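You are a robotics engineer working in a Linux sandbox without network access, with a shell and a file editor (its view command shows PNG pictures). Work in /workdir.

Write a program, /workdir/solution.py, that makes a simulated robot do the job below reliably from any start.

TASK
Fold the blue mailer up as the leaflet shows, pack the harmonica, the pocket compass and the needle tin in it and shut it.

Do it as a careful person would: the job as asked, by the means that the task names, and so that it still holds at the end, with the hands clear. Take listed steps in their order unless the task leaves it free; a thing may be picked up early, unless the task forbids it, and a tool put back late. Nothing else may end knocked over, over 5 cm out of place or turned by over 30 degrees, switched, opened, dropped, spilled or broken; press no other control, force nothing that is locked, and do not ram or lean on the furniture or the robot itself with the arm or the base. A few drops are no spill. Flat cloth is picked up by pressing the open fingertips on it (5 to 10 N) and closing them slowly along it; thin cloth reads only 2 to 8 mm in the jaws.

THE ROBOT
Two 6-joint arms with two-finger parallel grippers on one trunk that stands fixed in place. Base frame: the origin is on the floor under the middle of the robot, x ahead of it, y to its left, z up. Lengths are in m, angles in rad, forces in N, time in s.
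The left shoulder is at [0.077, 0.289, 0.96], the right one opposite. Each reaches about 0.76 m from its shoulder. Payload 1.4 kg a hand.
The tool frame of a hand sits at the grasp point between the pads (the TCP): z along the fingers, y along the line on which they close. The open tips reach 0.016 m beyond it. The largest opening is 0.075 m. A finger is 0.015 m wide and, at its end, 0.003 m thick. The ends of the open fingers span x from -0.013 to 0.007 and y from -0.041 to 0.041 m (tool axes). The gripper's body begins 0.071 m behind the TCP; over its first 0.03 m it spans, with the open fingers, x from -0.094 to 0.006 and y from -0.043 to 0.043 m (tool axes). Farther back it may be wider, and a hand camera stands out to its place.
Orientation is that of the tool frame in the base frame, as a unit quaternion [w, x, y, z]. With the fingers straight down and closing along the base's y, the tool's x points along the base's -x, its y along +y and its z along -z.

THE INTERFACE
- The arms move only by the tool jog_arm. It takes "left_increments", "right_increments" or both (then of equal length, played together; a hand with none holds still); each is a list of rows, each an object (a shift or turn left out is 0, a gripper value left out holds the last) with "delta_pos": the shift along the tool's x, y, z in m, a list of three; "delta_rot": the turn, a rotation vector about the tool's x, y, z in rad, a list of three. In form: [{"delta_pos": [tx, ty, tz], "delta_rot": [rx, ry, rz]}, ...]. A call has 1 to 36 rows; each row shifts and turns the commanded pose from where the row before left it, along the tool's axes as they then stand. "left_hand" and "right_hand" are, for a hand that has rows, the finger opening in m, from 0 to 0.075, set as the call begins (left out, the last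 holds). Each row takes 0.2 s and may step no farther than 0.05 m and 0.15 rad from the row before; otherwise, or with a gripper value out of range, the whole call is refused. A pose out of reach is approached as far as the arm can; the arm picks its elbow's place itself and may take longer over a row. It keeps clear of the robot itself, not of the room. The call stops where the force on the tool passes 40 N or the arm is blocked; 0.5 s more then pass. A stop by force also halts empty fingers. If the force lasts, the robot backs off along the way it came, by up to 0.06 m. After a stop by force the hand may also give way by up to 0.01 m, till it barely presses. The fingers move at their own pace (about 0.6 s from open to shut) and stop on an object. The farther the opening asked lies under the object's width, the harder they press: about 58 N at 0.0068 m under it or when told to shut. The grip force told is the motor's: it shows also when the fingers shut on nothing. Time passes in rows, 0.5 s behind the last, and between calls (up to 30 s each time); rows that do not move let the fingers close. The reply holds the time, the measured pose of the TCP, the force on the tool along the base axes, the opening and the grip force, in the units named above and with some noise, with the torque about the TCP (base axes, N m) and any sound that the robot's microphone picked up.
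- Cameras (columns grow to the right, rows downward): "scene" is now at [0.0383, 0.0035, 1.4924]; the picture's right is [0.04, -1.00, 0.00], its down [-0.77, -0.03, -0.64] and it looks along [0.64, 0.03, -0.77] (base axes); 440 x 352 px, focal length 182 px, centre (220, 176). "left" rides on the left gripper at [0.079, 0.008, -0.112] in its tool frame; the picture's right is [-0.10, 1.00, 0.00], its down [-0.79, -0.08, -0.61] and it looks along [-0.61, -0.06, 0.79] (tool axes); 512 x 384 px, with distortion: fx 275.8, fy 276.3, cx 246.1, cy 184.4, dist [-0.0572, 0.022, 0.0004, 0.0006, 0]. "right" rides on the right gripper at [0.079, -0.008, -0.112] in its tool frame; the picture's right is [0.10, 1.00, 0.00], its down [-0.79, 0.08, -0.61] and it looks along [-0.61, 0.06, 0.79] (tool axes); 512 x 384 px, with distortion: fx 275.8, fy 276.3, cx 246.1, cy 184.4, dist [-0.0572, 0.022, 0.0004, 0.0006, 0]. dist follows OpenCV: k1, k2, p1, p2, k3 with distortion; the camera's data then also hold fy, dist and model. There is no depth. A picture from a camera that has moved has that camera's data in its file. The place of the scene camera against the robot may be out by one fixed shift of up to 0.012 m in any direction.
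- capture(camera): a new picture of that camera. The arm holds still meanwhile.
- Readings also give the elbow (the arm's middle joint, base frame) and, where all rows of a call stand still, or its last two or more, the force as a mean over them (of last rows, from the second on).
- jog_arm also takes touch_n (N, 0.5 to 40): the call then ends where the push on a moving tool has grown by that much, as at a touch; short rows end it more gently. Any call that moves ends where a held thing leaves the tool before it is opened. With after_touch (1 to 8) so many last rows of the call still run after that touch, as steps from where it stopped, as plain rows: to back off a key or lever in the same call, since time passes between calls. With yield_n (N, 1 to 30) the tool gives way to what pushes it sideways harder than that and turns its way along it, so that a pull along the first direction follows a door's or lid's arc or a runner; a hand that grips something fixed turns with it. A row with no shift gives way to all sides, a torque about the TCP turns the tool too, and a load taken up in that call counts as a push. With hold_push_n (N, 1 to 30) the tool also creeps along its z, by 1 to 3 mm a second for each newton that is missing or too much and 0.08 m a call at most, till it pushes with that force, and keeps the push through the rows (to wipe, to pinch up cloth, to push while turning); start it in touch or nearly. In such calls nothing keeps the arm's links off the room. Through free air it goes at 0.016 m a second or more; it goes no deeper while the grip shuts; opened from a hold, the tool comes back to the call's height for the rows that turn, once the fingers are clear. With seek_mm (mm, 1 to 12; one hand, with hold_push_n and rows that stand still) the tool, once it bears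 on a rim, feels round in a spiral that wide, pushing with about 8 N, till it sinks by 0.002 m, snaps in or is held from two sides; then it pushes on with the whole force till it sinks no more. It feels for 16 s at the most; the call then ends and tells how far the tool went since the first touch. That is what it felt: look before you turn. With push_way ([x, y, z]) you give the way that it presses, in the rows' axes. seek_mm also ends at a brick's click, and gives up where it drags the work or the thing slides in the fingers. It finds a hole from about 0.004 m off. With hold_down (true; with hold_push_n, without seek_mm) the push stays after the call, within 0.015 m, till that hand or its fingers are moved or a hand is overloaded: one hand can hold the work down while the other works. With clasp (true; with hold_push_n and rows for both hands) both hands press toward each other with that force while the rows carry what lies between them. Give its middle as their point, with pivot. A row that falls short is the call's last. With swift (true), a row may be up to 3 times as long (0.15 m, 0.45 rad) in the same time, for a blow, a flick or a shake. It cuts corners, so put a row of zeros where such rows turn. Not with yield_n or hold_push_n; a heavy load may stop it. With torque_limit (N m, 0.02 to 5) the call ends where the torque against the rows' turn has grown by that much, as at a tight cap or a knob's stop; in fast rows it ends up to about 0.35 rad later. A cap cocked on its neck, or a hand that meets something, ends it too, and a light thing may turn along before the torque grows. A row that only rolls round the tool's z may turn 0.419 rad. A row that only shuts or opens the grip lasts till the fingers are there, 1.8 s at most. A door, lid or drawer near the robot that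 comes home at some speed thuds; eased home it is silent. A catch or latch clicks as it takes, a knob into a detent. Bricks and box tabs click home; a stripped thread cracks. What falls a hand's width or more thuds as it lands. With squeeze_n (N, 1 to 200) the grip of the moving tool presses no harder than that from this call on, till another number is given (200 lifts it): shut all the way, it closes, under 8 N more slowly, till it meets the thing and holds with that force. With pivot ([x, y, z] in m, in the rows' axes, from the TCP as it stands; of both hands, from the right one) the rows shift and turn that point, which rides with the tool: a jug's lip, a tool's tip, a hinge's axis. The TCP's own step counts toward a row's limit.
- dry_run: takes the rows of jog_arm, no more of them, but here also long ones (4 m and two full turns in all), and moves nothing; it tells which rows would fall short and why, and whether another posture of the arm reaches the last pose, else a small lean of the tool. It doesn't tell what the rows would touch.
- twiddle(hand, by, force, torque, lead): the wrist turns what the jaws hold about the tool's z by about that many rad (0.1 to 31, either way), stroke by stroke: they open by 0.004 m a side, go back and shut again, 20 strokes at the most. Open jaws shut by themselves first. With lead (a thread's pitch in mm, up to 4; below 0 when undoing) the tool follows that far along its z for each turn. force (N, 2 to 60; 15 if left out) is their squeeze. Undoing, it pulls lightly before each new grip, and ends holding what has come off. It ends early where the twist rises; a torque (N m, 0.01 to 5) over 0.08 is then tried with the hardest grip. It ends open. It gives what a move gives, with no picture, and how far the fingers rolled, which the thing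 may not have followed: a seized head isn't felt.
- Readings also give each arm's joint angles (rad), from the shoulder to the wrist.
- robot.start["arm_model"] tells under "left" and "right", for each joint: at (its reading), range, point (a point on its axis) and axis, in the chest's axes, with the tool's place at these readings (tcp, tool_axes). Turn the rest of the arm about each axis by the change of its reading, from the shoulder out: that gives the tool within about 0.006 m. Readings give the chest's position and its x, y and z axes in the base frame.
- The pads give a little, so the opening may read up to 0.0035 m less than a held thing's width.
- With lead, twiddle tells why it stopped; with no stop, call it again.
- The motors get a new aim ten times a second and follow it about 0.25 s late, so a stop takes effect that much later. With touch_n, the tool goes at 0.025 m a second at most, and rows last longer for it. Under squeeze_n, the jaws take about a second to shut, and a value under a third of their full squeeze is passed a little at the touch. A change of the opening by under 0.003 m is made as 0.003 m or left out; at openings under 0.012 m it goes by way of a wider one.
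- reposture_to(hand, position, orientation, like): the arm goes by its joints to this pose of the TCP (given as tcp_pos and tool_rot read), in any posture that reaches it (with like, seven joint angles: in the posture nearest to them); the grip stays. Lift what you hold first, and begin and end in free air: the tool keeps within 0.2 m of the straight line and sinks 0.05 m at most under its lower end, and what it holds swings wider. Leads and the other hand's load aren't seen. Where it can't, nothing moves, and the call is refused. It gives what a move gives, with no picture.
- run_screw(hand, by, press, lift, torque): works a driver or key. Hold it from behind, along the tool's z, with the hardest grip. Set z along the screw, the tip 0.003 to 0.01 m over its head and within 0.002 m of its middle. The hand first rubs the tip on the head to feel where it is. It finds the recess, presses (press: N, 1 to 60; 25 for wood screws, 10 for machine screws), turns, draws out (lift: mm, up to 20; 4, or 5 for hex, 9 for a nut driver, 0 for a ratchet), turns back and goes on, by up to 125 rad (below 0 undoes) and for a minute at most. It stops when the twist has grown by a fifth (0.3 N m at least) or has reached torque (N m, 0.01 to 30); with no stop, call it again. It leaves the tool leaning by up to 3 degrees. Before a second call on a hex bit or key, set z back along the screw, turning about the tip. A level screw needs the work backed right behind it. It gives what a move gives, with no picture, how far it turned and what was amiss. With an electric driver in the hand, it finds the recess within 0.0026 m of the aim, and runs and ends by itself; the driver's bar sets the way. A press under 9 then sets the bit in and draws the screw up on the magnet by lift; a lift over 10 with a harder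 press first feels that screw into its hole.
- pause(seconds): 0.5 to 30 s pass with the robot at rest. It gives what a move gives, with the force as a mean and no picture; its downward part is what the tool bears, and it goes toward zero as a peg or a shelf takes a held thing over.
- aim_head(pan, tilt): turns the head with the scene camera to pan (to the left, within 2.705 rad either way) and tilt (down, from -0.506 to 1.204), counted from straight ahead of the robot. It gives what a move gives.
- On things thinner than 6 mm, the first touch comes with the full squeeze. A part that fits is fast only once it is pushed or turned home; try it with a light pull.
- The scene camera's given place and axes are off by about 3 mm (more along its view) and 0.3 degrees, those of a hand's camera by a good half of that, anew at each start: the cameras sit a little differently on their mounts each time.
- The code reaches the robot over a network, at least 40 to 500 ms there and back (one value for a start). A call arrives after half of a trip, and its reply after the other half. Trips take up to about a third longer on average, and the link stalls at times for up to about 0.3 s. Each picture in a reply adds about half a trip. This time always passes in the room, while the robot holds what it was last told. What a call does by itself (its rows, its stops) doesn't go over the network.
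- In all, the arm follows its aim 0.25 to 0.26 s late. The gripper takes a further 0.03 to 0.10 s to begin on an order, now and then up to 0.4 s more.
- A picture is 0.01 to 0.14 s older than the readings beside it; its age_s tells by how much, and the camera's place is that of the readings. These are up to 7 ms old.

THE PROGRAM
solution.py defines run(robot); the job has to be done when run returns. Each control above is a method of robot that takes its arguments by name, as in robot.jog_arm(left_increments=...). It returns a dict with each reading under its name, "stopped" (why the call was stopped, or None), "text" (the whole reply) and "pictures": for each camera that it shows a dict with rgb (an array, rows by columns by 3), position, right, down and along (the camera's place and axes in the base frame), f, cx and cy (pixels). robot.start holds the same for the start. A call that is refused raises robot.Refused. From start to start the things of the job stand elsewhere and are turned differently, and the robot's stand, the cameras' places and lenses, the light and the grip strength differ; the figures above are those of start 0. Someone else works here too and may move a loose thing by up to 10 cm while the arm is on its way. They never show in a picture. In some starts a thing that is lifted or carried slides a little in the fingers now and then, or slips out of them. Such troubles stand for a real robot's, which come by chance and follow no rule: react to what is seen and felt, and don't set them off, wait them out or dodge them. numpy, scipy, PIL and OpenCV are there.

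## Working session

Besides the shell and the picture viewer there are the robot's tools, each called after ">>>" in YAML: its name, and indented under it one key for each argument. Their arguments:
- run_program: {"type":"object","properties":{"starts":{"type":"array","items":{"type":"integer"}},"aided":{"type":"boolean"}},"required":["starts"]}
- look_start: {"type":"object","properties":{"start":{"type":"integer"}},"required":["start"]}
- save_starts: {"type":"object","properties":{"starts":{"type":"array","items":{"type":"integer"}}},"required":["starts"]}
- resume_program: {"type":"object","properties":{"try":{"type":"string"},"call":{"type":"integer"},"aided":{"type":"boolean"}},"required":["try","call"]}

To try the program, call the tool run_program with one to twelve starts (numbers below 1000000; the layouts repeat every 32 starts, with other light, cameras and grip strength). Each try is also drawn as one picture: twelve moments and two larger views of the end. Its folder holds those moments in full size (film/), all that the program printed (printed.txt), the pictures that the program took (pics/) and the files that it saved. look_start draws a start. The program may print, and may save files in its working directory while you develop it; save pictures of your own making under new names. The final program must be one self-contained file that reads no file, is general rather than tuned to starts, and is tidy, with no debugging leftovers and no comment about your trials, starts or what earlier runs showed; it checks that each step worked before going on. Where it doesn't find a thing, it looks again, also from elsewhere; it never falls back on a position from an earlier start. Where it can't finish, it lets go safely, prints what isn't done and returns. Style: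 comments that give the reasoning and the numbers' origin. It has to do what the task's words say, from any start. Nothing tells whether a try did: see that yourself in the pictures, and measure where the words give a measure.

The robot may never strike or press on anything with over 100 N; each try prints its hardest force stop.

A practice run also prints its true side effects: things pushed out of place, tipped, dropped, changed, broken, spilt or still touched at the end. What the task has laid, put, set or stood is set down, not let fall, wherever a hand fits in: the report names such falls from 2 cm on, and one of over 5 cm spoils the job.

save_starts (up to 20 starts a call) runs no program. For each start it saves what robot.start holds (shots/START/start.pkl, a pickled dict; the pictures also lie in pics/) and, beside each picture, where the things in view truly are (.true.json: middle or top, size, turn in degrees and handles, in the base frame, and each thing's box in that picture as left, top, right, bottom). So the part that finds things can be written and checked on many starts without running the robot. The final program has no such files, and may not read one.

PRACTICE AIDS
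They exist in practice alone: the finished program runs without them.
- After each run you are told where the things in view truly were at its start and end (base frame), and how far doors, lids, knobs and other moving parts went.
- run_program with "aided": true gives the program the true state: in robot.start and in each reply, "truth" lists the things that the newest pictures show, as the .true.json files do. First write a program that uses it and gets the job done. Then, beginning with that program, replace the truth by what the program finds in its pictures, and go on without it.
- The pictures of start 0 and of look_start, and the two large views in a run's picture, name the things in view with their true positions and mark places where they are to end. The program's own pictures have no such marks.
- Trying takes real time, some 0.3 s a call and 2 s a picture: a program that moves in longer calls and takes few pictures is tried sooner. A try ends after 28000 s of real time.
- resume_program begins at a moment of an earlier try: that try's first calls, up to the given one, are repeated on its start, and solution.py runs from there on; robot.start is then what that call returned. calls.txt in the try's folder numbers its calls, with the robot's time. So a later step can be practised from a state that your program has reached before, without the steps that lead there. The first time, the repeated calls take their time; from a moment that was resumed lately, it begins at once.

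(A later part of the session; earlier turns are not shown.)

```bash
cd /workdir; cat dev/f_room.py dev/m_work.py
```

```text
def tints_of(view, mailer):
    """Log ratios red/green and green/blue, less the wood's, and log brightness; NaN on the robot and the mailer."""
    red, green, blue = np.moveaxis(np.log(cv2.GaussianBlur(view.rgb.astype(np.float32), (0, 0), 0.7) + 8), 2, 0)
    tints = np.dstack([red - green, green - blue, green])
    tints[cv2.dilate(view.hidden | view.shadow(mailer), np.ones((5, 5), np.uint8)) > 0] = np.nan
    wood = tints[tints[..., 0] + tints[..., 1] > 0.3]
    return tints - (np.median(wood, 0) if len(wood) else np.zeros(3, np.float32))


def mosaic(views, layers, middle, half, step, height):
    """One layer for each view, laid onto a level plane; their median drops what only one of them shows."""
    tops = np.sort([view.from_above(layer, middle, half, step, height, np.nan, steep=True) for view, layer in zip(views, layers)], 0)
    count = np.isfinite(tops).sum(0)[None]
    return (np.take_along_axis(tops, np.maximum(count - 1, 0) // 2, 0) + np.take_along_axis(tops, count // 2 % len(tops), 0))[0] / 2


def disc(radius):
    return cv2.getStructuringElement(cv2.MORPH_ELLIPSE, (2 * radius + 1,) * 2)


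class Thing:
    """One of the things to pack (mm). It is known by a patch of colour: the harmonica's steel lid, the compass's dial,
    the whole red tin. tint mixes the two log ratios to about 1 on that patch and 0 on wood; patch is its length,
    width, corner radius and depth, and level the height of its middle."""

    def __init__(self, name, length, width, tint, patch, level):
        self.name, self.length, self.width = name, length * MM, width * MM
        self.tint, self.patch, self.level = np.float32([*tint, 0]), patch, level * MM
        self.round = length == width
        self.pos, self.yaw = None, 0.0   # on the table; of a round thing, yaw is where its loop points

    def search(self, views, tints, middle, half, step, yaws, allowed=None, floor=TABLE):
        """Score, place and turn of the best match: each sixth of the patch has the tint, and none of the rim around."""
        size = int((self.patch[0] / 2 + 16) * MM / step) + 1
        half = np.round(np.array(half) / step) * step
        top = mosaic(views, [t @ self.tint for t in tints], middle, half + size * step, step, floor + self.level)
        top = np.clip(np.nan_to_num(top), -0.3, 1.5).astype(np.float32)
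        grid = np.moveaxis(np.mgrid[-size:size + 1, -size:size + 1], 0, 2) * step / MM
        # One slanting view draws the patch out by its depth.
        slant = (middle - views[0].pos[:2]) / (views[0].pos[2] - floor) * (len(views) == 1) * self.patch[3] / 2
        corner, radius, best = np.array(self.patch[:2]) / 2, self.patch[2], (-np.inf,)
        for yaw in [self.yaw] if self.round else yaws:
            local = np.array([grid + s * slant for s in (0, -1, -0.5, 0.5, 1)]) @ rot_z(yaw)[:2, :2]
            beyond = np.abs(local) - corner + radius
            outside = (np.linalg.norm(np.maximum(beyond, 0), axis=3) + np.minimum(beyond.max(3), 0)).min(0) - radius
            within = np.clip(0.5 - outside * MM / step, 0, 1)
            sixth = np.round(np.arctan2(local[0, ..., 1] / corner[1], local[0, ..., 0] / corner[0]) / (60 * DEG)) % 6
            face, rim = ([cv2.filter2D(top, -1, part / part.sum())[size:-size, size:-size]
                          for part in (area * (sixth == k) for k in range(6))] for area in (within, (1 - within) * (outside < 8)))
            score = (np.min(face, 0) - np.max(rim, 0) + np.mean(face, 0) - np.mean(rim, 0)) / 2
            places = middle - half + np.moveaxis(np.indices(score.shape), 0, 2) * step
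            if allowed:
                score = score * allowed(places)
            if score.max() > best[0]:
                best = score.max(), places[np.unravel_index(score.argmax(), score.shape)], yaw
        return best

    def cloud(self):
        spots = np.mgrid[-1:1:9j, -1:1:5j].reshape(2, -1).T
        spots = spots[np.linalg.norm(spots, axis=1) <= 1.1] if self.round else spots
        return np.c_[self.pos + spots * (self.length / 2, self.width / 2) @ rot_z(self.yaw)[:2, :2].T, np.full(len(spots), TABLE + 0.014)]

    def find_loop(self, view, tints):
        """The brass loop is the yellowest spot just outside the case; it sits half way up."""
        turns = np.arange(-180, 180, 5)
        ring = np.array([[(*self.pos, TABLE + 0.009) + rot_z(a) @ (r * MM, 0, 0) for r in (26, 27.5, 29)] for a in turns])
        pixels = view.project(ring)
        yellow = map_coordinates(np.nan_to_num(tints[..., 1] - tints[..., 0]), [pixels[..., 1], pixels[..., 0]], order=1).mean(1)
        self.yaw = turns[(yellow - np.minimum(np.roll(yellow, 4), np.roll(yellow, -4)).clip(0) * 2).argmax()]

    def balls(self, pos=None, yaw=None):
        """Its footprint as a row of discs (x, y, radius)."""
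        pos, yaw = (self.pos, self.yaw) if pos is None else (pos, yaw)
        reach = (self.length - self.width) / 2
        spine = np.linspace(-reach, reach, 5)[:, None] * rot_z(yaw)[:2, 0]
        return np.c_[pos + spine, np.full(5, self.width / 2 + 0.005)]


def things_to_pack():
    return [Thing('harmonica', 100, 27, (-5, 0), (88, 25, 2, 0), 17), Thing('pocket compass', 48, 48, (-5, 0), (42, 42, 21, 0), 15),
            Thing('needle tin', 48, 36, (3, -3), (48, 36, 3, 16), 8)]


class Table:
    """The bare wood around the mailer, as a grid of cells."""
    MIDDLE, HALF, CELL = np.array([0.5, 0.0]), np.array([0.39, 0.75]), 0.005

    def __init__(self, views, tints, mailer):
        # Whatever stands on the table has sharp edges in colour or brightness; the grain and the glare have none.
        layers = [np.where(cv2.dilate(np.isnan(t[..., 0]).astype(np.uint8), disc(2)), np.float32('nan'),
                           cv2.morphologyEx(np.nan_to_num(t), cv2.MORPH_GRADIENT, disc(2)) @ np.float32([2, 0, 1])) for t in tints]
        sharp = mosaic(views, layers, self.MIDDLE, self.HALF, self.CELL, TABLE)
        self.places = self.MIDDLE - self.HALF + np.moveaxis(np.indices(sharp.shape), 0, 2) * self.CELL
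        self.plain, self.seed = sharp < 0.4, self.cell(mailer.point((20, 0, 0)))
        # The front edge is the first row, from the mailer toward the robot, that is mostly twice as sharp as the grain.
        rows = np.ma.median(np.ma.masked_invalid(sharp[:, 50:250]), 1).filled(1)
        row = np.nonzero(rows[:self.seed[0]] > 2 * rows[self.seed[0]:self.seed[0] + 20].min())[0].max(initial=0)
        self.edge = self.places[row, 0, 0]
        self.plain |= self.distance(mailer.cloud()) < 0.02
        self.plain[:row + 1] = False
        self.flood(0.02)

    def cell(self, points):
        cells = np.round((np.asarray(points)[..., :2] - self.places[0, 0]) / self.CELL).astype(int)
        return tuple(np.moveaxis(np.clip(cells, 0, np.array(self.places.shape[:2]) - 1), -1, 0))

    def distance(self, points):
        mask = np.ones(self.places.shape[:2], np.uint8)
        mask[self.cell(points)] = 0
        return cv2.distanceTransform(mask, cv2.DIST_L2, 5) * self.CELL

    def flood(self, radius):
        """Bare is what a disc can reach from the mailer, specks aside."""
        size = round(radius / self.CELL)
        _, parts, stats, _ = cv2.connectedComponentsWithStats((~self.plain).astype(np.uint8))
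        plain = (self.plain | (stats[:, cv2.CC_STAT_AREA] < 30)[parts]).astype(np.uint8)
        _, parts = cv2.connectedComponents(cv2.erode(plain, disc(size)))
        self.bare = cv2.dilate((parts == parts[self.seed]).astype(np.uint8), disc(size + size // 4)) & plain > 0
        self.off_bare = self.distance(self.places[self.bare])
        beyond = ~self.bare & (self.places[..., 0] > self.edge + 0.03)
        self.off_clutter = self.distance(self.places[beyond])
        # For the hands: the radio kit on the right is 0.1 m high, the leaflet and the wall are taller.
        foot = self.places[beyond & (self.off_bare < 0.06)][::3]
        self.cloud = np.vstack([np.c_[foot, np.full(len(foot), TABLE + z)][(foot[:, 1] > -0.38) | (z < 0.11)]
                                for z in np.arange(0.01, 0.3, 0.03)])

    def take_out(self, things):
        for thing in things:
            self.plain |= (self.distance(thing.balls()) < thing.width / 2 + 0.03) & (self.places[..., 0] > self.edge)
        self.seed = self.cell((self.edge + 0.15, self.places[self.seed][1]))
        self.flood(0.06)

    def near_bare(self, points):
        return self.off_bare[self.cell(points)] < 0.045

    def room(self, points):
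        """How far points are from the wall, the leaflet and the kit."""
        return self.off_clutter[self.cell(points)]


TIP = (0, 0, 14)   # between the fingers' ends (mm, tool axes)
FLEX = 0.2 * MM    # how far the fingertips give per newton without the joints' readings showing it


class Finger:
    """A point of a hand (mm, tool axes) that pushes card along stations: (point, orientation, push, ways of yielding).
    It keeps the further push that was needed along each of these ways, up to the most given for it."""

    def __init__(self, arm, tip, most):
        self.arm, self.tip, self.most = arm, tip, np.array(most, float)
        self.extra = np.zeros(len(most))

    def way(self, stations=()):
        way = Way(self.arm, self.tip)
        for point, rot, push, ways in stations:
            push = six(push) + self.extra @ [six(w) for w in ways]
            way.to(point + FLEX * push[:3], rot, push=push)
        return way

    def make_up(self, ways):
        self.extra = np.clip(self.extra + 0.8 * self.arm.lacking(*ways), -self.most, self.most)


class Worker:
    """The robot at the table: what it knows of the scene, how it looks, and how it gets about."""

    def __init__(self, robot):
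        self.robot = robot
        self.body = Body(robot)
        self.left, self.right = self.arms = self.body.arms
        self.eyes = {arm: Camera(robot.start, arm.hand, arm) for arm in self.arms}
        self.eyes[None] = Camera(robot.start, 'scene')
        self.box = self.table = None
        self.things = things_to_pack()
        self.fast = set()   # creases that the folded sides hold

    # ---- getting about

    def obstacles(self, but=None, lowest=0.0):
        clouds = [np.zeros((1, 3))] + [thing.cloud() for thing in self.things if thing.pos is not None and thing is not but]
        clouds += [self.table.cloud] if self.table else []
        clouds = np.vstack(clouds + ([self.box.cloud()] if self.box else []))
        return cKDTree(clouds[(clouds[:, 2] > TABLE + lowest) | (clouds[:, 2] == 0)])

    @staticmethod
    def gaps(tree, balls):
        """How far balls are from these obstacles, and from the plate that the arms stand on."""
        plate = np.linalg.norm(np.maximum(balls[..., [0, 2]] - (0.153, 0.93), 0), axis=-1)
        return np.minimum(tree.query(balls[..., :3], distance_upper_bound=0.09)[0], plate) - balls[..., 3]

    def travel(self, arm, pos, rot, tip=(0, 0, 0), opening=None):
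        """Take a hand through free air to a pose. Where the direct way passes close by something, try detours
        that back out from the start and come in to the goal from above, from the side or from the robot."""
        tree, other, way = self.obstacles(), self.body.other(arm).balls(), Way(arm, tip)
        goal = arm.posture(pos, rot, way.tip)
        widest = max(arm.gap, opening or 0)
        ends, random = [(q, *arm.pose(q)) for q in (way.q, goal)], np.random.default_rng(0)

        def judge(shifts):
            postures = [arm.chain.solve(at + shift, axes, q, 0.05, rounds=6)[0] for (q, at, axes), shift in zip(ends, shifts) if shift.any()]
            balls = np.array([arm.balls(q, widest) for q in [way.q] + arm.between([way.q, *postures, goal])])
            gaps = np.minimum(self.gaps(tree, balls), balls[..., 2] - balls[..., 3] - TABLE + 0.008)
            gaps = np.minimum(gaps.min(1), [room_between(b, other) - 0.008 for b in balls])
            # 30 mm are wanted, as the hand trails its aim; near the ends, only as much as can be won there.
            rows = np.arange(len(gaps))
            lack = np.maximum(np.minimum(0.03, np.minimum(gaps[0] + 0.006 * rows, gaps[-1] + 0.006 * rows[::-1])) - gaps, 0)
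            return lack.max() + 0.1 * lack.sum() + 1e-4 * len(gaps), ((gaps > 0.004) | (lack < 0.004)).all(), shifts, postures + [goal]

        def detour(axes, most):
            return unit(random.random(4) ** 3 @ [-axes[:, 2], UP, (0, arm.side, 0), (-1, 0, 0)]) * random.uniform(0.03, most)

        best = judge(np.zeros((2, 3)))
        for attempt in range(300):
            if best[1] and best[0] < 0.007 + 2e-4 * attempt:
                break
            if attempt > 10 and attempt % 2:
                shifts = best[2] + random.normal(0, 0.03, (2, 3))
            else:
                shifts = np.array([detour(axes, min(0.3, 0.13 + 0.003 * attempt)) * (random.random() < 0.8) for _, _, axes in ends])
            best = min(best, judge(shifts), key=lambda judged: (not judged[1], judged[0]))
        else:
            raise Trouble('the %s hand finds no free way' % arm.hand)
        if attempt > 70: print('   travel', arm.hand, attempt, best[:2], caller())
        self.body.follow(way.through(best[3]), openings=None if opening is None else {arm: opening})

    def aside(self, *arms):
        """Out of the head's view of the table's middle, with the hand's camera turned to it."""
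        for arm in arms:
            pos = np.array([0.30, 0.33 * arm.side, 0.97])
            if np.linalg.norm(arm.pose(arm.q_aim)[0] - pos) > 0.005:
                self.travel(arm, pos, rot_z(-20 * arm.side) @ DOWN)

    def steer(self, tracks, chunk=2, astray=np.inf):
        """Take fingers along their stations together, making up for their lag after every few."""
        for first in range(0, len(next(iter(tracks.values()))), chunk):
            self.body.follow(*(finger.way(stations[first:first + chunk]) for finger, stations in tracks.items()))
            WATCH(self, tracks, first)
            for finger, stations in tracks.items():
                if np.linalg.norm(finger.arm.lag()[:3]) > astray:
                    return False
                finger.make_up(stations[first:first + chunk][-1][3])
        return True

    def ease(self, arm):
        """Stop pushing, where the hand now is."""
        self.body.follow(Way(arm, arm.tip / MM).by(-arm.lag()[:3], push=np.zeros(6), rows=2))

    def let_go(self, arm, opening=0.03, back=0.06):
        self.ease(arm)
        self.body.rest(arm, rows=2, opening=opening, squeeze_n=200)
        way = Way(arm)
        self.body.follow(way.by(-back * way.rot[:, 2], speed=0.015))

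    def hand(self, arm, lean=0.0, pitch=0.0):
        """A hand's orientation, square to the mailer: its wrist leans to its own side and pitches toward the robot."""
        return rot_z((self.box.yaw + 45) % 90 - 45) @ rot_x(-lean * arm.side) @ rot_y(-pitch) @ DOWN

    @staticmethod
    def bearing(arm, point):
        """Direction (degrees) and distance of a point from the arm's foot."""
        away = point[:2] - arm.chain.point[0, :2]
        return np.arctan2(away[1], away[0]) / DEG, np.linalg.norm(away)

    def outreach(self, arm, point):
        """Fingers down with the camera toward the arm's foot, pitched as far as the reach needs."""
        yaw, distance = self.bearing(arm, point)
        return rot_z(yaw) @ rot_y(-np.interp(distance, (0.40, 0.63, 0.72), (5, 42, 60))) @ DOWN

    # ---- looking

    def look(self, arm=None):
        camera = self.eyes[arm]
        return View(camera, self.robot.capture(camera=camera.name)['pictures'][camera.name], self.arms)

    def look_from(self, arm, pos, rot):
        self.travel(arm, np.array(pos), rot, opening=0.075)
        self.body.settle(arm, within=3 * MM, rounds=1)
        return self.look(arm)

    def look_over(self, arm):
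        """Three views from high up that together show this hand's half of the table."""
        return [self.look_from(arm, (x, y * arm.side, z), rot_z(yaw * arm.side) @ rot_y(-pitch) @ DOWN)
                for x, y, z, yaw, pitch in ((0.27, 0.30, 1.0, 12, -8), (0.42, 0.22, 1.0, -10, 12), (0.38, 0.32, 0.98, 18, 3))]

    def survey(self):
        """Find the flat blank, and use its known outline to calibrate the arms and the cameras."""
        self.aside(*self.arms)
        self.robot.aim_head(pan=0.0, tilt=1.05)
        views, high = [self.look()], []
        box, share = search_flat(views[0], (0.43, 0.0), 0.3, np.arange(-180, 180, 4))
        if share < 0.6:
            raise Trouble('no flat blue blank in sight')
        self.box = box = refine(box, views, doubts_of(0.02, 5), box, (8, 6, 4), slack=0)
        middle = box.point((45, 0, 0))
        for arm in self.arms:
            for x, y, z, yaw, pitch, lean in [(0.32, 0.14, 0.93, -35, 0, 0), (0.26, 0.05, 0.88, -15, 10, 0), (0.30, 0.0, 0.90, 0, 20, 25),
                                              (0.42, 0.16, 0.90, -80, 10, 0), (0.46, 0.14, 0.90, -100, 0, -15), (0.40, 0.14, 0.84, -90, 45, 0),
                                              (0.36, 0.20, 0.84, -60, 25, 0), (0.36, 0.0, 0.84, 0, 10, 45), (0.30, -0.05, 0.95, 20, 10, 30)]:
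                rot = rot_x(-lean * arm.side) @ rot_z(yaw * arm.side) @ rot_y(-pitch) @ DOWN
                pos = np.array([x + (middle[0] - 0.47) / 2, y * arm.side + middle[1] / 2, z])
                if arm.reaches(pos, rot):
                    views.append(self.look_from(arm, pos, rot))
                    align(views[-1], box)
            high += self.look_over(arm)
            self.aside(arm)
        box = calibrate(box, views)
        for view in high:
            view.place()
            mark_edges(view, box, 6)
        self.box = calibrate(box, views + high)
        misses = np.concatenate([view.miss for view in views[1:]])
        print('   calibration: median miss %.2f px, %d marks' % (np.median(np.abs(misses)), len(misses)))
        if np.median(np.abs(misses)) > 0.8:
            raise Trouble('the pictures of the blank do not agree')
        for arm in self.arms:
            tie_fingertips([view for view in views if view.camera.arm is arm])
        for view in views + high:
            view.place()
        return views[1:] + high

    def measure(self, *arms, loose=(), doubt=24, shift=5 * MM):
        """Fit the mailer anew to pictures by these hands (None: the head). Loose creases may be far from where
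        they are expected; if much wood is seen where the mailer should be, search farther."""
        views, prior = [self.look(arm) for arm in arms], self.box
        flat = {name for name in CREASES if prior.point(PANELS[name].outline, name)[:, 2].max() < TABLE + 0.001}
        creases = {name: doubt if name in loose else 0 if name in self.fast | flat else 6 if prior.folds[name] > 10 else 3 for name in CREASES}
        doubts = doubts_of(shift, shift / (2.5 * MM), creases)
        self.box = refine(scan(prior, views, doubts), views, doubts, prior)
        wood, covered = sum(view.misfit(self.box) for view in views)
        MEASURED(self, views, prior, doubts, wood / max(covered, 1))
        if wood > 0.1 * covered and shift < 0.05:
            self.box = prior
            self.measure(*dict.fromkeys((*arms, None)), loose=loose, doubt=doubt, shift=0.05)
```

```bash
cd /workdir; cat dev/n_pack.py dev/o_place.py
```

```text
GRASP = (-1, 0, 10)    # the point of the pads that holds a thing (mm, tool axes) ...
GRASP_HEIGHT = 0.010   # ... this far above its underside, which leaves the fingertips 4 mm over the table


class Packer(Worker):
    """Finds, picks up and sets down the three things."""

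    def find_things(self, things, views, tints):
        for thing in things:
            others = [other.pos for other in self.things if other.pos is not None and other is not thing]

            def allowed(places):
                return self.table.near_bare(places) & np.all([np.linalg.norm(places - p, axis=2) > 0.025 for p in others], 0)

            score, pos, yaw = thing.search(views, tints, np.array([0.5, 0.0]), (0.33, 0.69), 3 * MM, np.arange(-90, 90, 10), allowed)
            print('   found', thing.name, '%.2f' % score, pos * 1e3, yaw)
            thing.pos, thing.yaw = (pos, yaw) if score > 0.3 else (None, 0.0)

    def search_table(self, things):
        """Look the whole table over again for things that are not where they were."""
        self.aside(*self.arms)
        views = []
        for arm in self.arms:
            views += self.look_over(arm)
            self.aside(arm)
        self.find_things(things, views, [tints_of(view, self.box) for view in views])

    def spot(self, arm, thing):
        """Look for the thing within 12 cm of where it was, then place it to a millimetre."""
        views = [self.look(arm)]
        tints = [tints_of(views[0], self.box)]
        _, pos, yaw = thing.search(views, tints, thing.pos, 0.12, 3 * MM, np.arange(-90, 90, 7.5), self.table.near_bare)
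        score, pos, yaw = thing.search(views, tints, pos, 0.006, MM, yaw + np.arange(-9, 10, 1.5))
        SPOTTED(self, thing, views[0], score, pos, yaw)
        if score < 0.35:
            return False
        thing.pos, thing.yaw = pos, yaw
        if thing.round:
            thing.find_loop(views[0], tints[0])
        return True

    def fits(self, arm, pos, rot, opening, tree):
        """Whether the open hand can come down on a place, and lift off from it."""
        at = np.r_[pos, TABLE + GRASP_HEIGHT]
        postures = [arm.reaches(p, rot, GRASP) for p in (at, at + 0.04 * UP, at - 0.085 * rot[:, 2])]
        return all(postures) and self.gaps(tree, np.array([arm.balls(q[0], opening) for q in postures])).min() > 0.004

    @staticmethod
    def opening_for(thing):
        return min(0.075, thing.width + 0.024)

    def grips(self, thing, tilts):
        """The ways to take a thing, best first: hand, the hand's turn on the table, and its pitch and lean."""
        tree, found = self.obstacles(thing, lowest=0.008), []
        for arm in self.arms:
            bearing, distance = self.bearing(arm, thing.pos)
            for yaw in bearing + np.arange(-90, 91, 15) if thing.round else thing.yaw + np.array([0, 180]):
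                cost = abs(wrap(yaw - bearing)) / 90 + 6 * distance
                if thing.round:   # keep the loop from under the fingers, and at best toward the robot
                    loop = abs(wrap(thing.yaw - yaw))
                    cost += 3 * (abs(loop - 90) < 35) + 0.5 * (loop < 35)
                found += [(cost + 0.4 * rank, arm, yaw, tilt) for rank, tilt in enumerate(tilts)]
        for _, arm, yaw, (pitch, lean) in sorted(found, key=lambda grip: grip[0]):
            tilt = rot_x(lean) @ rot_y(-pitch) @ DOWN
            if self.fits(arm, thing.pos, rot_z(yaw) @ tilt, self.opening_for(thing), tree):
                yield arm, yaw, tilt

    def pick(self, thing, tilts):
        """Take a thing and lift it by 3 cm. Returns the hand, its turn and its tilt, or None where no such grip fits."""
        body, hovering = self.body, None
        for _ in range(8):
            if thing.pos is None:
                self.search_table([thing])
                hovering = None
                continue
            grip = next(self.grips(thing, tilts), None)
            if grip is None:
                return None
            arm, yaw, tilt = grip
            rot, at = rot_z(yaw) @ tilt, np.r_[thing.pos, TABLE + GRASP_HEIGHT]
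            hover = at - 0.085 * rot[:, 2]
            if hovering is not arm or np.linalg.norm(arm.pose(arm.q_aim, arm.tip)[0] - hover) > 0.02:
                self.aside(body.other(arm))
                self.travel(arm, hover, rot, GRASP, self.opening_for(thing))
                body.settle(arm, within=2 * MM, rounds=2)
                hovering = arm
                if not self.spot(arm, thing):
                    thing.pos = None
                continue
            hovering = None
            body.follow(Way(arm, GRASP).to(hover, rot).to(at - 0.025 * rot[:, 2], speed=0.015))
            body.settle(arm, within=1.5 * MM)
            body.follow(Way(arm, GRASP).to(at, speed=0.006))
            body.settle(arm, within=1.5 * MM, rounds=2)
            if arm.lag()[2] > -0.006:   # else a finger has come down on the thing
                body.rest(arm, rows=5, opening=0, squeeze_n=25)
                body.follow(Way(arm, GRASP).by(0.03 * UP * self.holds(arm, thing), speed=0.008))
            print('   pick', thing.name, arm.hand, 'gap %.1f' % (arm.gap * 1e3))
            if self.holds(arm, thing):
                arm.load = np.c_[(thing.cloud()[::2] - 0.005 * UP - at) @ rot + np.array(GRASP) * MM, np.full(len(thing.cloud()[::2]), 0.008)]
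                thing.pos, thing.yaw = None, thing.yaw - yaw
                return grip
            self.let_go(arm, self.opening_for(thing))
        raise Trouble('the %s could not be picked up' % thing.name)

    @staticmethod
    def holds(arm, thing):
        return -0.004 < arm.gap - thing.width < 0.007

    def offset(self, arm, thing):
        """How far ahead of the pads' middle the held thing sits, as seen over bare wood."""
        self.body.settle(arm, within=3 * MM, rounds=1)
        view, (pos, rot) = self.look(arm), arm.pose(tip=np.array(GRASP) * MM)
        ahead = cross(rot[:, 1], UP)
        yaw = np.arctan2(ahead[1], ahead[0]) / DEG
        score, seen, _ = thing.search([view], [tints_of(view, Mailer(-9, 0, 0))], pos[:2], 0.02, MM, [yaw], floor=pos[2] - GRASP_HEIGHT)
        print('   in hand %.2f' % score, (seen - pos[:2]) @ rot_z(yaw)[:2, :2] * 1e3)
        return (seen - pos[:2]) @ unit(ahead[:2]) if score > 0.35 else 0.0

    def set_down(self, arm, thing, at, rot, opening):
        """Lower the held thing the last bit and open the fingers; False where it has left them before."""
        body = self.body
        body.follow(Way(arm, GRASP).to(at + 0.008 * UP, rot, speed=0.008))
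        body.settle(arm, within=1.5 * MM, rounds=2)
        body.follow(Way(arm, GRASP).to(at, speed=0.004))
        held, arm.load = self.holds(arm, thing), Arm.load
        body.rest(arm, rows=3, opening=opening, squeeze_n=200)
        return held

    def park(self, thing, keep_out):
        """Move a thing to the nearest place that keeps off these points and where the hand can take it again."""
        tilts = [(22, 0), (10, 0), (0, 0), (32, 0), (10, 10), (10, -10), (42, 0), (10, 20), (10, -20)]
        grip = self.pick(thing, tilts)
        if grip is None:
            return self.rake(thing)
        arm, _, tilt = grip
        here, table = arm.pose()[0][:2], self.table
        taken = table.distance(np.vstack([keep_out] + [other.cloud()[:, :2] for other in self.things if other.pos is not None]))
        places, tree, load, arm.load = table.places[::2, ::2].reshape(-1, 2), self.obstacles(lowest=0.008), arm.load, Arm.load
        reach = np.linalg.norm(places - arm.chain.point[0, :2], axis=1)
        places = places[(reach < 0.53) & (reach > 0.25) & (table.room(places) > 0.06) & (taken[table.cell(places)] > thing.width / 2 + 0.015)]
        for pos in places[np.argsort(np.linalg.norm(places - here, axis=1) - 2 * np.minimum(taken[table.cell(places)], 0.06))]:
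            yaw = self.bearing(arm, pos)[0]
            discs = thing.balls(pos, yaw)
            if ((taken[table.cell(discs)] > discs[:, 2] + 0.012) & (discs[:, 0] - discs[:, 2] > table.edge + 0.015)).all() and \
                    all(self.fits(arm, pos, rot_z(yaw) @ t, self.opening_for(thing), tree) for t in (tilt, rot_y(-22) @ DOWN)):
                break
        else:
            pos, yaw = here, grip[1]
        print('   park', thing.name, here * 1e3, pos * 1e3)
        arm.load, rot, at = load, rot_z(yaw) @ tilt, np.r_[pos, TABLE + GRASP_HEIGHT]
        self.travel(arm, at + 0.03 * UP, rot, GRASP)
        held = self.set_down(arm, thing, at, rot, self.opening_for(thing))
        self.body.follow(Way(arm, GRASP).by(-0.085 * rot[:, 2], speed=0.015))
        thing.pos, thing.yaw = pos, thing.yaw + yaw
        if not (held and self.spot(arm, thing)):
            self.search_table([thing])

    def rake(self, thing):
        raise Trouble('the %s is out of reach' % thing.name)

    def in_box(self, arm, thing, u, v, spin):
        """Whether something lies at this place in the mailer. The harmonica's lid mirrors the blue card, so a
        tenth of the outline in another colour counts."""
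        view = self.look(arm)
        corners = np.mgrid[-1:2:2, -1:2:2, 0:2].reshape(3, -1).T * (thing.length / MM / 2, thing.width / MM / 2, 17)
        mask = np.zeros_like(view.hidden)
        view.paint(mask, view.project(self.box.point(corners @ rot_z(spin).T + (u, v, CARD))))
        other = view.blueness[mask > view.hidden] < 0.03
        print('   in box', thing.name, other.mean(), len(other))
        return other.sum() > 0.1 * len(other)

    def pack(self, thing, u, v, pitch, lean=0.0):
        """Lay a thing at (u, v) on the mailer's floor: lengthwise from front to back, or with a lean across the back."""
        body = self.body
        for _ in range(5):
            grip = self.pick(thing, [(pitch, 0), (pitch - 7, 0), (pitch + 7, 0)])
            if grip is None:
                self.park(thing, self.box.cloud()[:, :2])
                continue
            arm, _, tilt = grip
            ahead = self.offset(arm, thing)
            spin = -90 * arm.side if lean else 0
            box = self.box
            rot = rot_z(box.yaw) @ rot_y(-lean) @ rot_z(spin) @ tilt
            at = box.point((u, v, CARD + 11 + lean / 6)) - ahead * box.way(rot_z(spin)[:, 0])
            self.travel(arm, at + box.way((-0.025, 0, 0.11)), rot, GRASP)
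            body.follow(Way(arm, GRASP).to(at + 0.066 * UP, speed=0.012))
            body.settle(arm, within=1.5 * MM)
            self.set_down(arm, thing, at, rot, thing.width + 0.009)
            body.follow(Way(arm, GRASP).by(box.way((-0.003, 0, 0.03)), speed=0.008).by(box.way((-0.022, 0, 0.08)), speed=0.012))
            self.travel(arm, box.point((-35, 40 * arm.side, 130)), self.hand(arm, 0, 0), opening=0.075)
            if self.in_box(arm, thing, u, v, spin):
                return
        raise Trouble('the %s is not in the mailer' % thing.name)


FRONT, BACK, LID, TUCK = 'front wall', 'back wall', 'lid', 'tuck flap'
PIVOT = np.array([40.0, 0, 0])   # the flat blank fits in a circle of 237 mm about this point


class Placer(Packer):
    """Makes room on the table and slides the flat blank to where both hands can work on it."""

    def take_stock(self):
        views = self.survey()
        tints = [tints_of(view, self.box) for view in views]
        self.table = table = Table(views, tints, self.box)
        self.find_things(self.things, views, tints)
        for _ in range(2):
            lost = [thing for thing in self.things if thing.pos is None]
            if lost:
                self.search_table(lost)
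        for thing in self.things:
            if thing.pos is None:
                raise Trouble('the %s is nowhere to be seen' % thing.name)
        table.take_out(self.things)
        self.choose_places()

    def choose_places(self):
        """The work is done near x = 0.42, where both arms reach best, and midway between the wall and the kit."""
        table = self.table
        strip = table.places[table.bare & (np.abs(table.places[..., 0] - 0.48) < 0.06)][:, 1]
        y = np.clip(np.percentile(strip, (2, 98)).mean() - 0.03, -0.06, 0.05)
        x = max(0.42, table.edge + 0.10)
        while table.room((x, min(y, 0) + 0.04)) < 0.252 and x > table.edge + 0.07:
            x -= 0.005
        self.crosswise = x, min(y, 0), 90.0                      # the lid to the left
        self.lengthwise = max(0.42, table.edge + 0.10), y, 0.0   # the lid away from the robot
        print('   edge %.3f' % table.edge, 'C %.3f %.3f' % (x, y), 'span', np.percentile(strip, (2, 98)) * 1e3)

    def stroke(self, box):
        """The next stroke toward the crosswise place, in five stages: of those that keep the blank 12 mm from the
        leaflet, the one that leaves the least to do."""
        shift = (Mailer(*self.crosswise).point(PIVOT) - box.point(PIVOT))[:2]
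        spin = wrap(self.crosswise[2] - box.yaw)
        if np.linalg.norm(shift) < 0.012 and abs(spin) < 4:
            return []
        shares = [(a / (np.linalg.norm(shift) // 0.14 + 1), b / (abs(spin) // 55 + 1)) for b in (1, 0.5, 0) for a in (1, 0.5)]
        for a, b in shares:
            stages = [Mailer(*(box.point(PIVOT)[:2] + s * a * shift - rot_z(yaw)[:2] @ PIVOT * MM), yaw)
                      for s in np.linspace(0, 1, 5) for yaw in [box.yaw + s * b * spin]]
            rooms = [self.table.room(stage.cloud()).min() for stage in stages]
            if min(rooms) >= min(0.012, rooms[0]):
                break
        return stages

    def clear_table(self):
        """Move the things that lie where the blank will pass, or where the hands will work close over the table."""
        clouds, stages = [], [self.box]
        while stages and len(clouds) < 40:
            clouds += [stage.cloud() for stage in stages]
            stages = self.stroke(stages[-1])
        places = self.table.places.reshape(-1, 2)
        work = np.zeros(len(places), bool)
        for (x, y, _), right, left in ((self.crosswise, -0.3, 0.4), (self.lengthwise, -0.35, 0.35)):
            ahead, beside = (places - (x, y)).T
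            work |= (np.hypot(ahead, beside) < 0.235) | ((ahead > -0.06) & (ahead < 0.10) & (beside > right) & (beside < left))
        keep_out = np.vstack([cloud[:, :2] for cloud in clouds] + [places[work]])
        distance = self.table.distance(keep_out)
        for _ in range(8):
            for thing in self.things:
                if thing.pos is None or distance[self.table.cell(thing.cloud())].min() < 0.01:
                    self.park(thing, keep_out)
                    break
            else:
                return

    def slide(self, stages):
        """A fingertip of each hand presses on the blank with 7 N, and both carry it through the stages."""
        body, tip, paths = self.body, (4, 0, 14), {}
        spots = np.array([(u, v, CARD) for u in range(-100, 251, 10) for v in range(-200, 201, 10)
                          if abs(v) <= (200 if abs(u) <= 30 else 110 if abs(u) <= 80 else 60)])
        tracks = np.array([stage.point(spots) for stage in stages])
        for arm in self.arms:
            cost = np.linalg.norm(tracks[..., :2] - (0.40, self.crosswise[1] + 0.02 + 0.17 * arm.side), axis=2).max(0)
            cost += 5 * np.maximum(self.table.edge + 0.025 - tracks[..., 0].min(0), 0)
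            paths[arm] = path = tracks[:, cost.argmin()]
            self.travel(arm, path[0] + 0.05 * UP, self.outreach(arm, path[0]), tip, 0)
        body.settle(*self.arms, within=3 * MM, rounds=1)
        self.measure(None, *self.arms)
        if np.linalg.norm(self.box.point(spots) - tracks[0], axis=1).max() > 0.012:
            return
        body.follow(*(Way(arm, tip).to(path[0] + 0.008 * UP, speed=0.012).to(path[0], speed=0.004).to(push=-7 * UP, rows=2)
                      for arm, path in paths.items()))
        ways = [Way(arm, tip) for arm in paths]
        rows = int(max(np.linalg.norm(path[1] - path[0]) for path in paths.values()) / 0.008) + 1
        for way, path in zip(ways, paths.values()):
            way.to(push=-7 * UP + 4 * unit(path[1] - path[0]), rows=2)   # 4 N is about what the blank drags with
            for before, point in zip(path, path[1:]):
                way.to(point, self.outreach(way.arm, point), push=-7 * UP + 4 * unit(point - before), rows=rows)
        body.follow(*ways)
        body.follow(*(Way(arm, tip).by(-arm.lag()[:3] * (1, 1, 0), push=-7 * UP, rows=2).to(push=np.zeros(3), rows=2)
                      .by(0.06 * UP, speed=0.012) for arm in self.arms))
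        self.box = stages[-1]
        self.measure(None, *self.arms, shift=0.02)

    def place_blank(self):
        for _ in range(12):
            stages = self.stroke(self.box)
            if not stages:
                self.box = self.box.moved(self.box.x, self.box.y, wrap(self.box.yaw))
                return
            self.slide(stages)
        raise Trouble('the blank does not slide into place')
```

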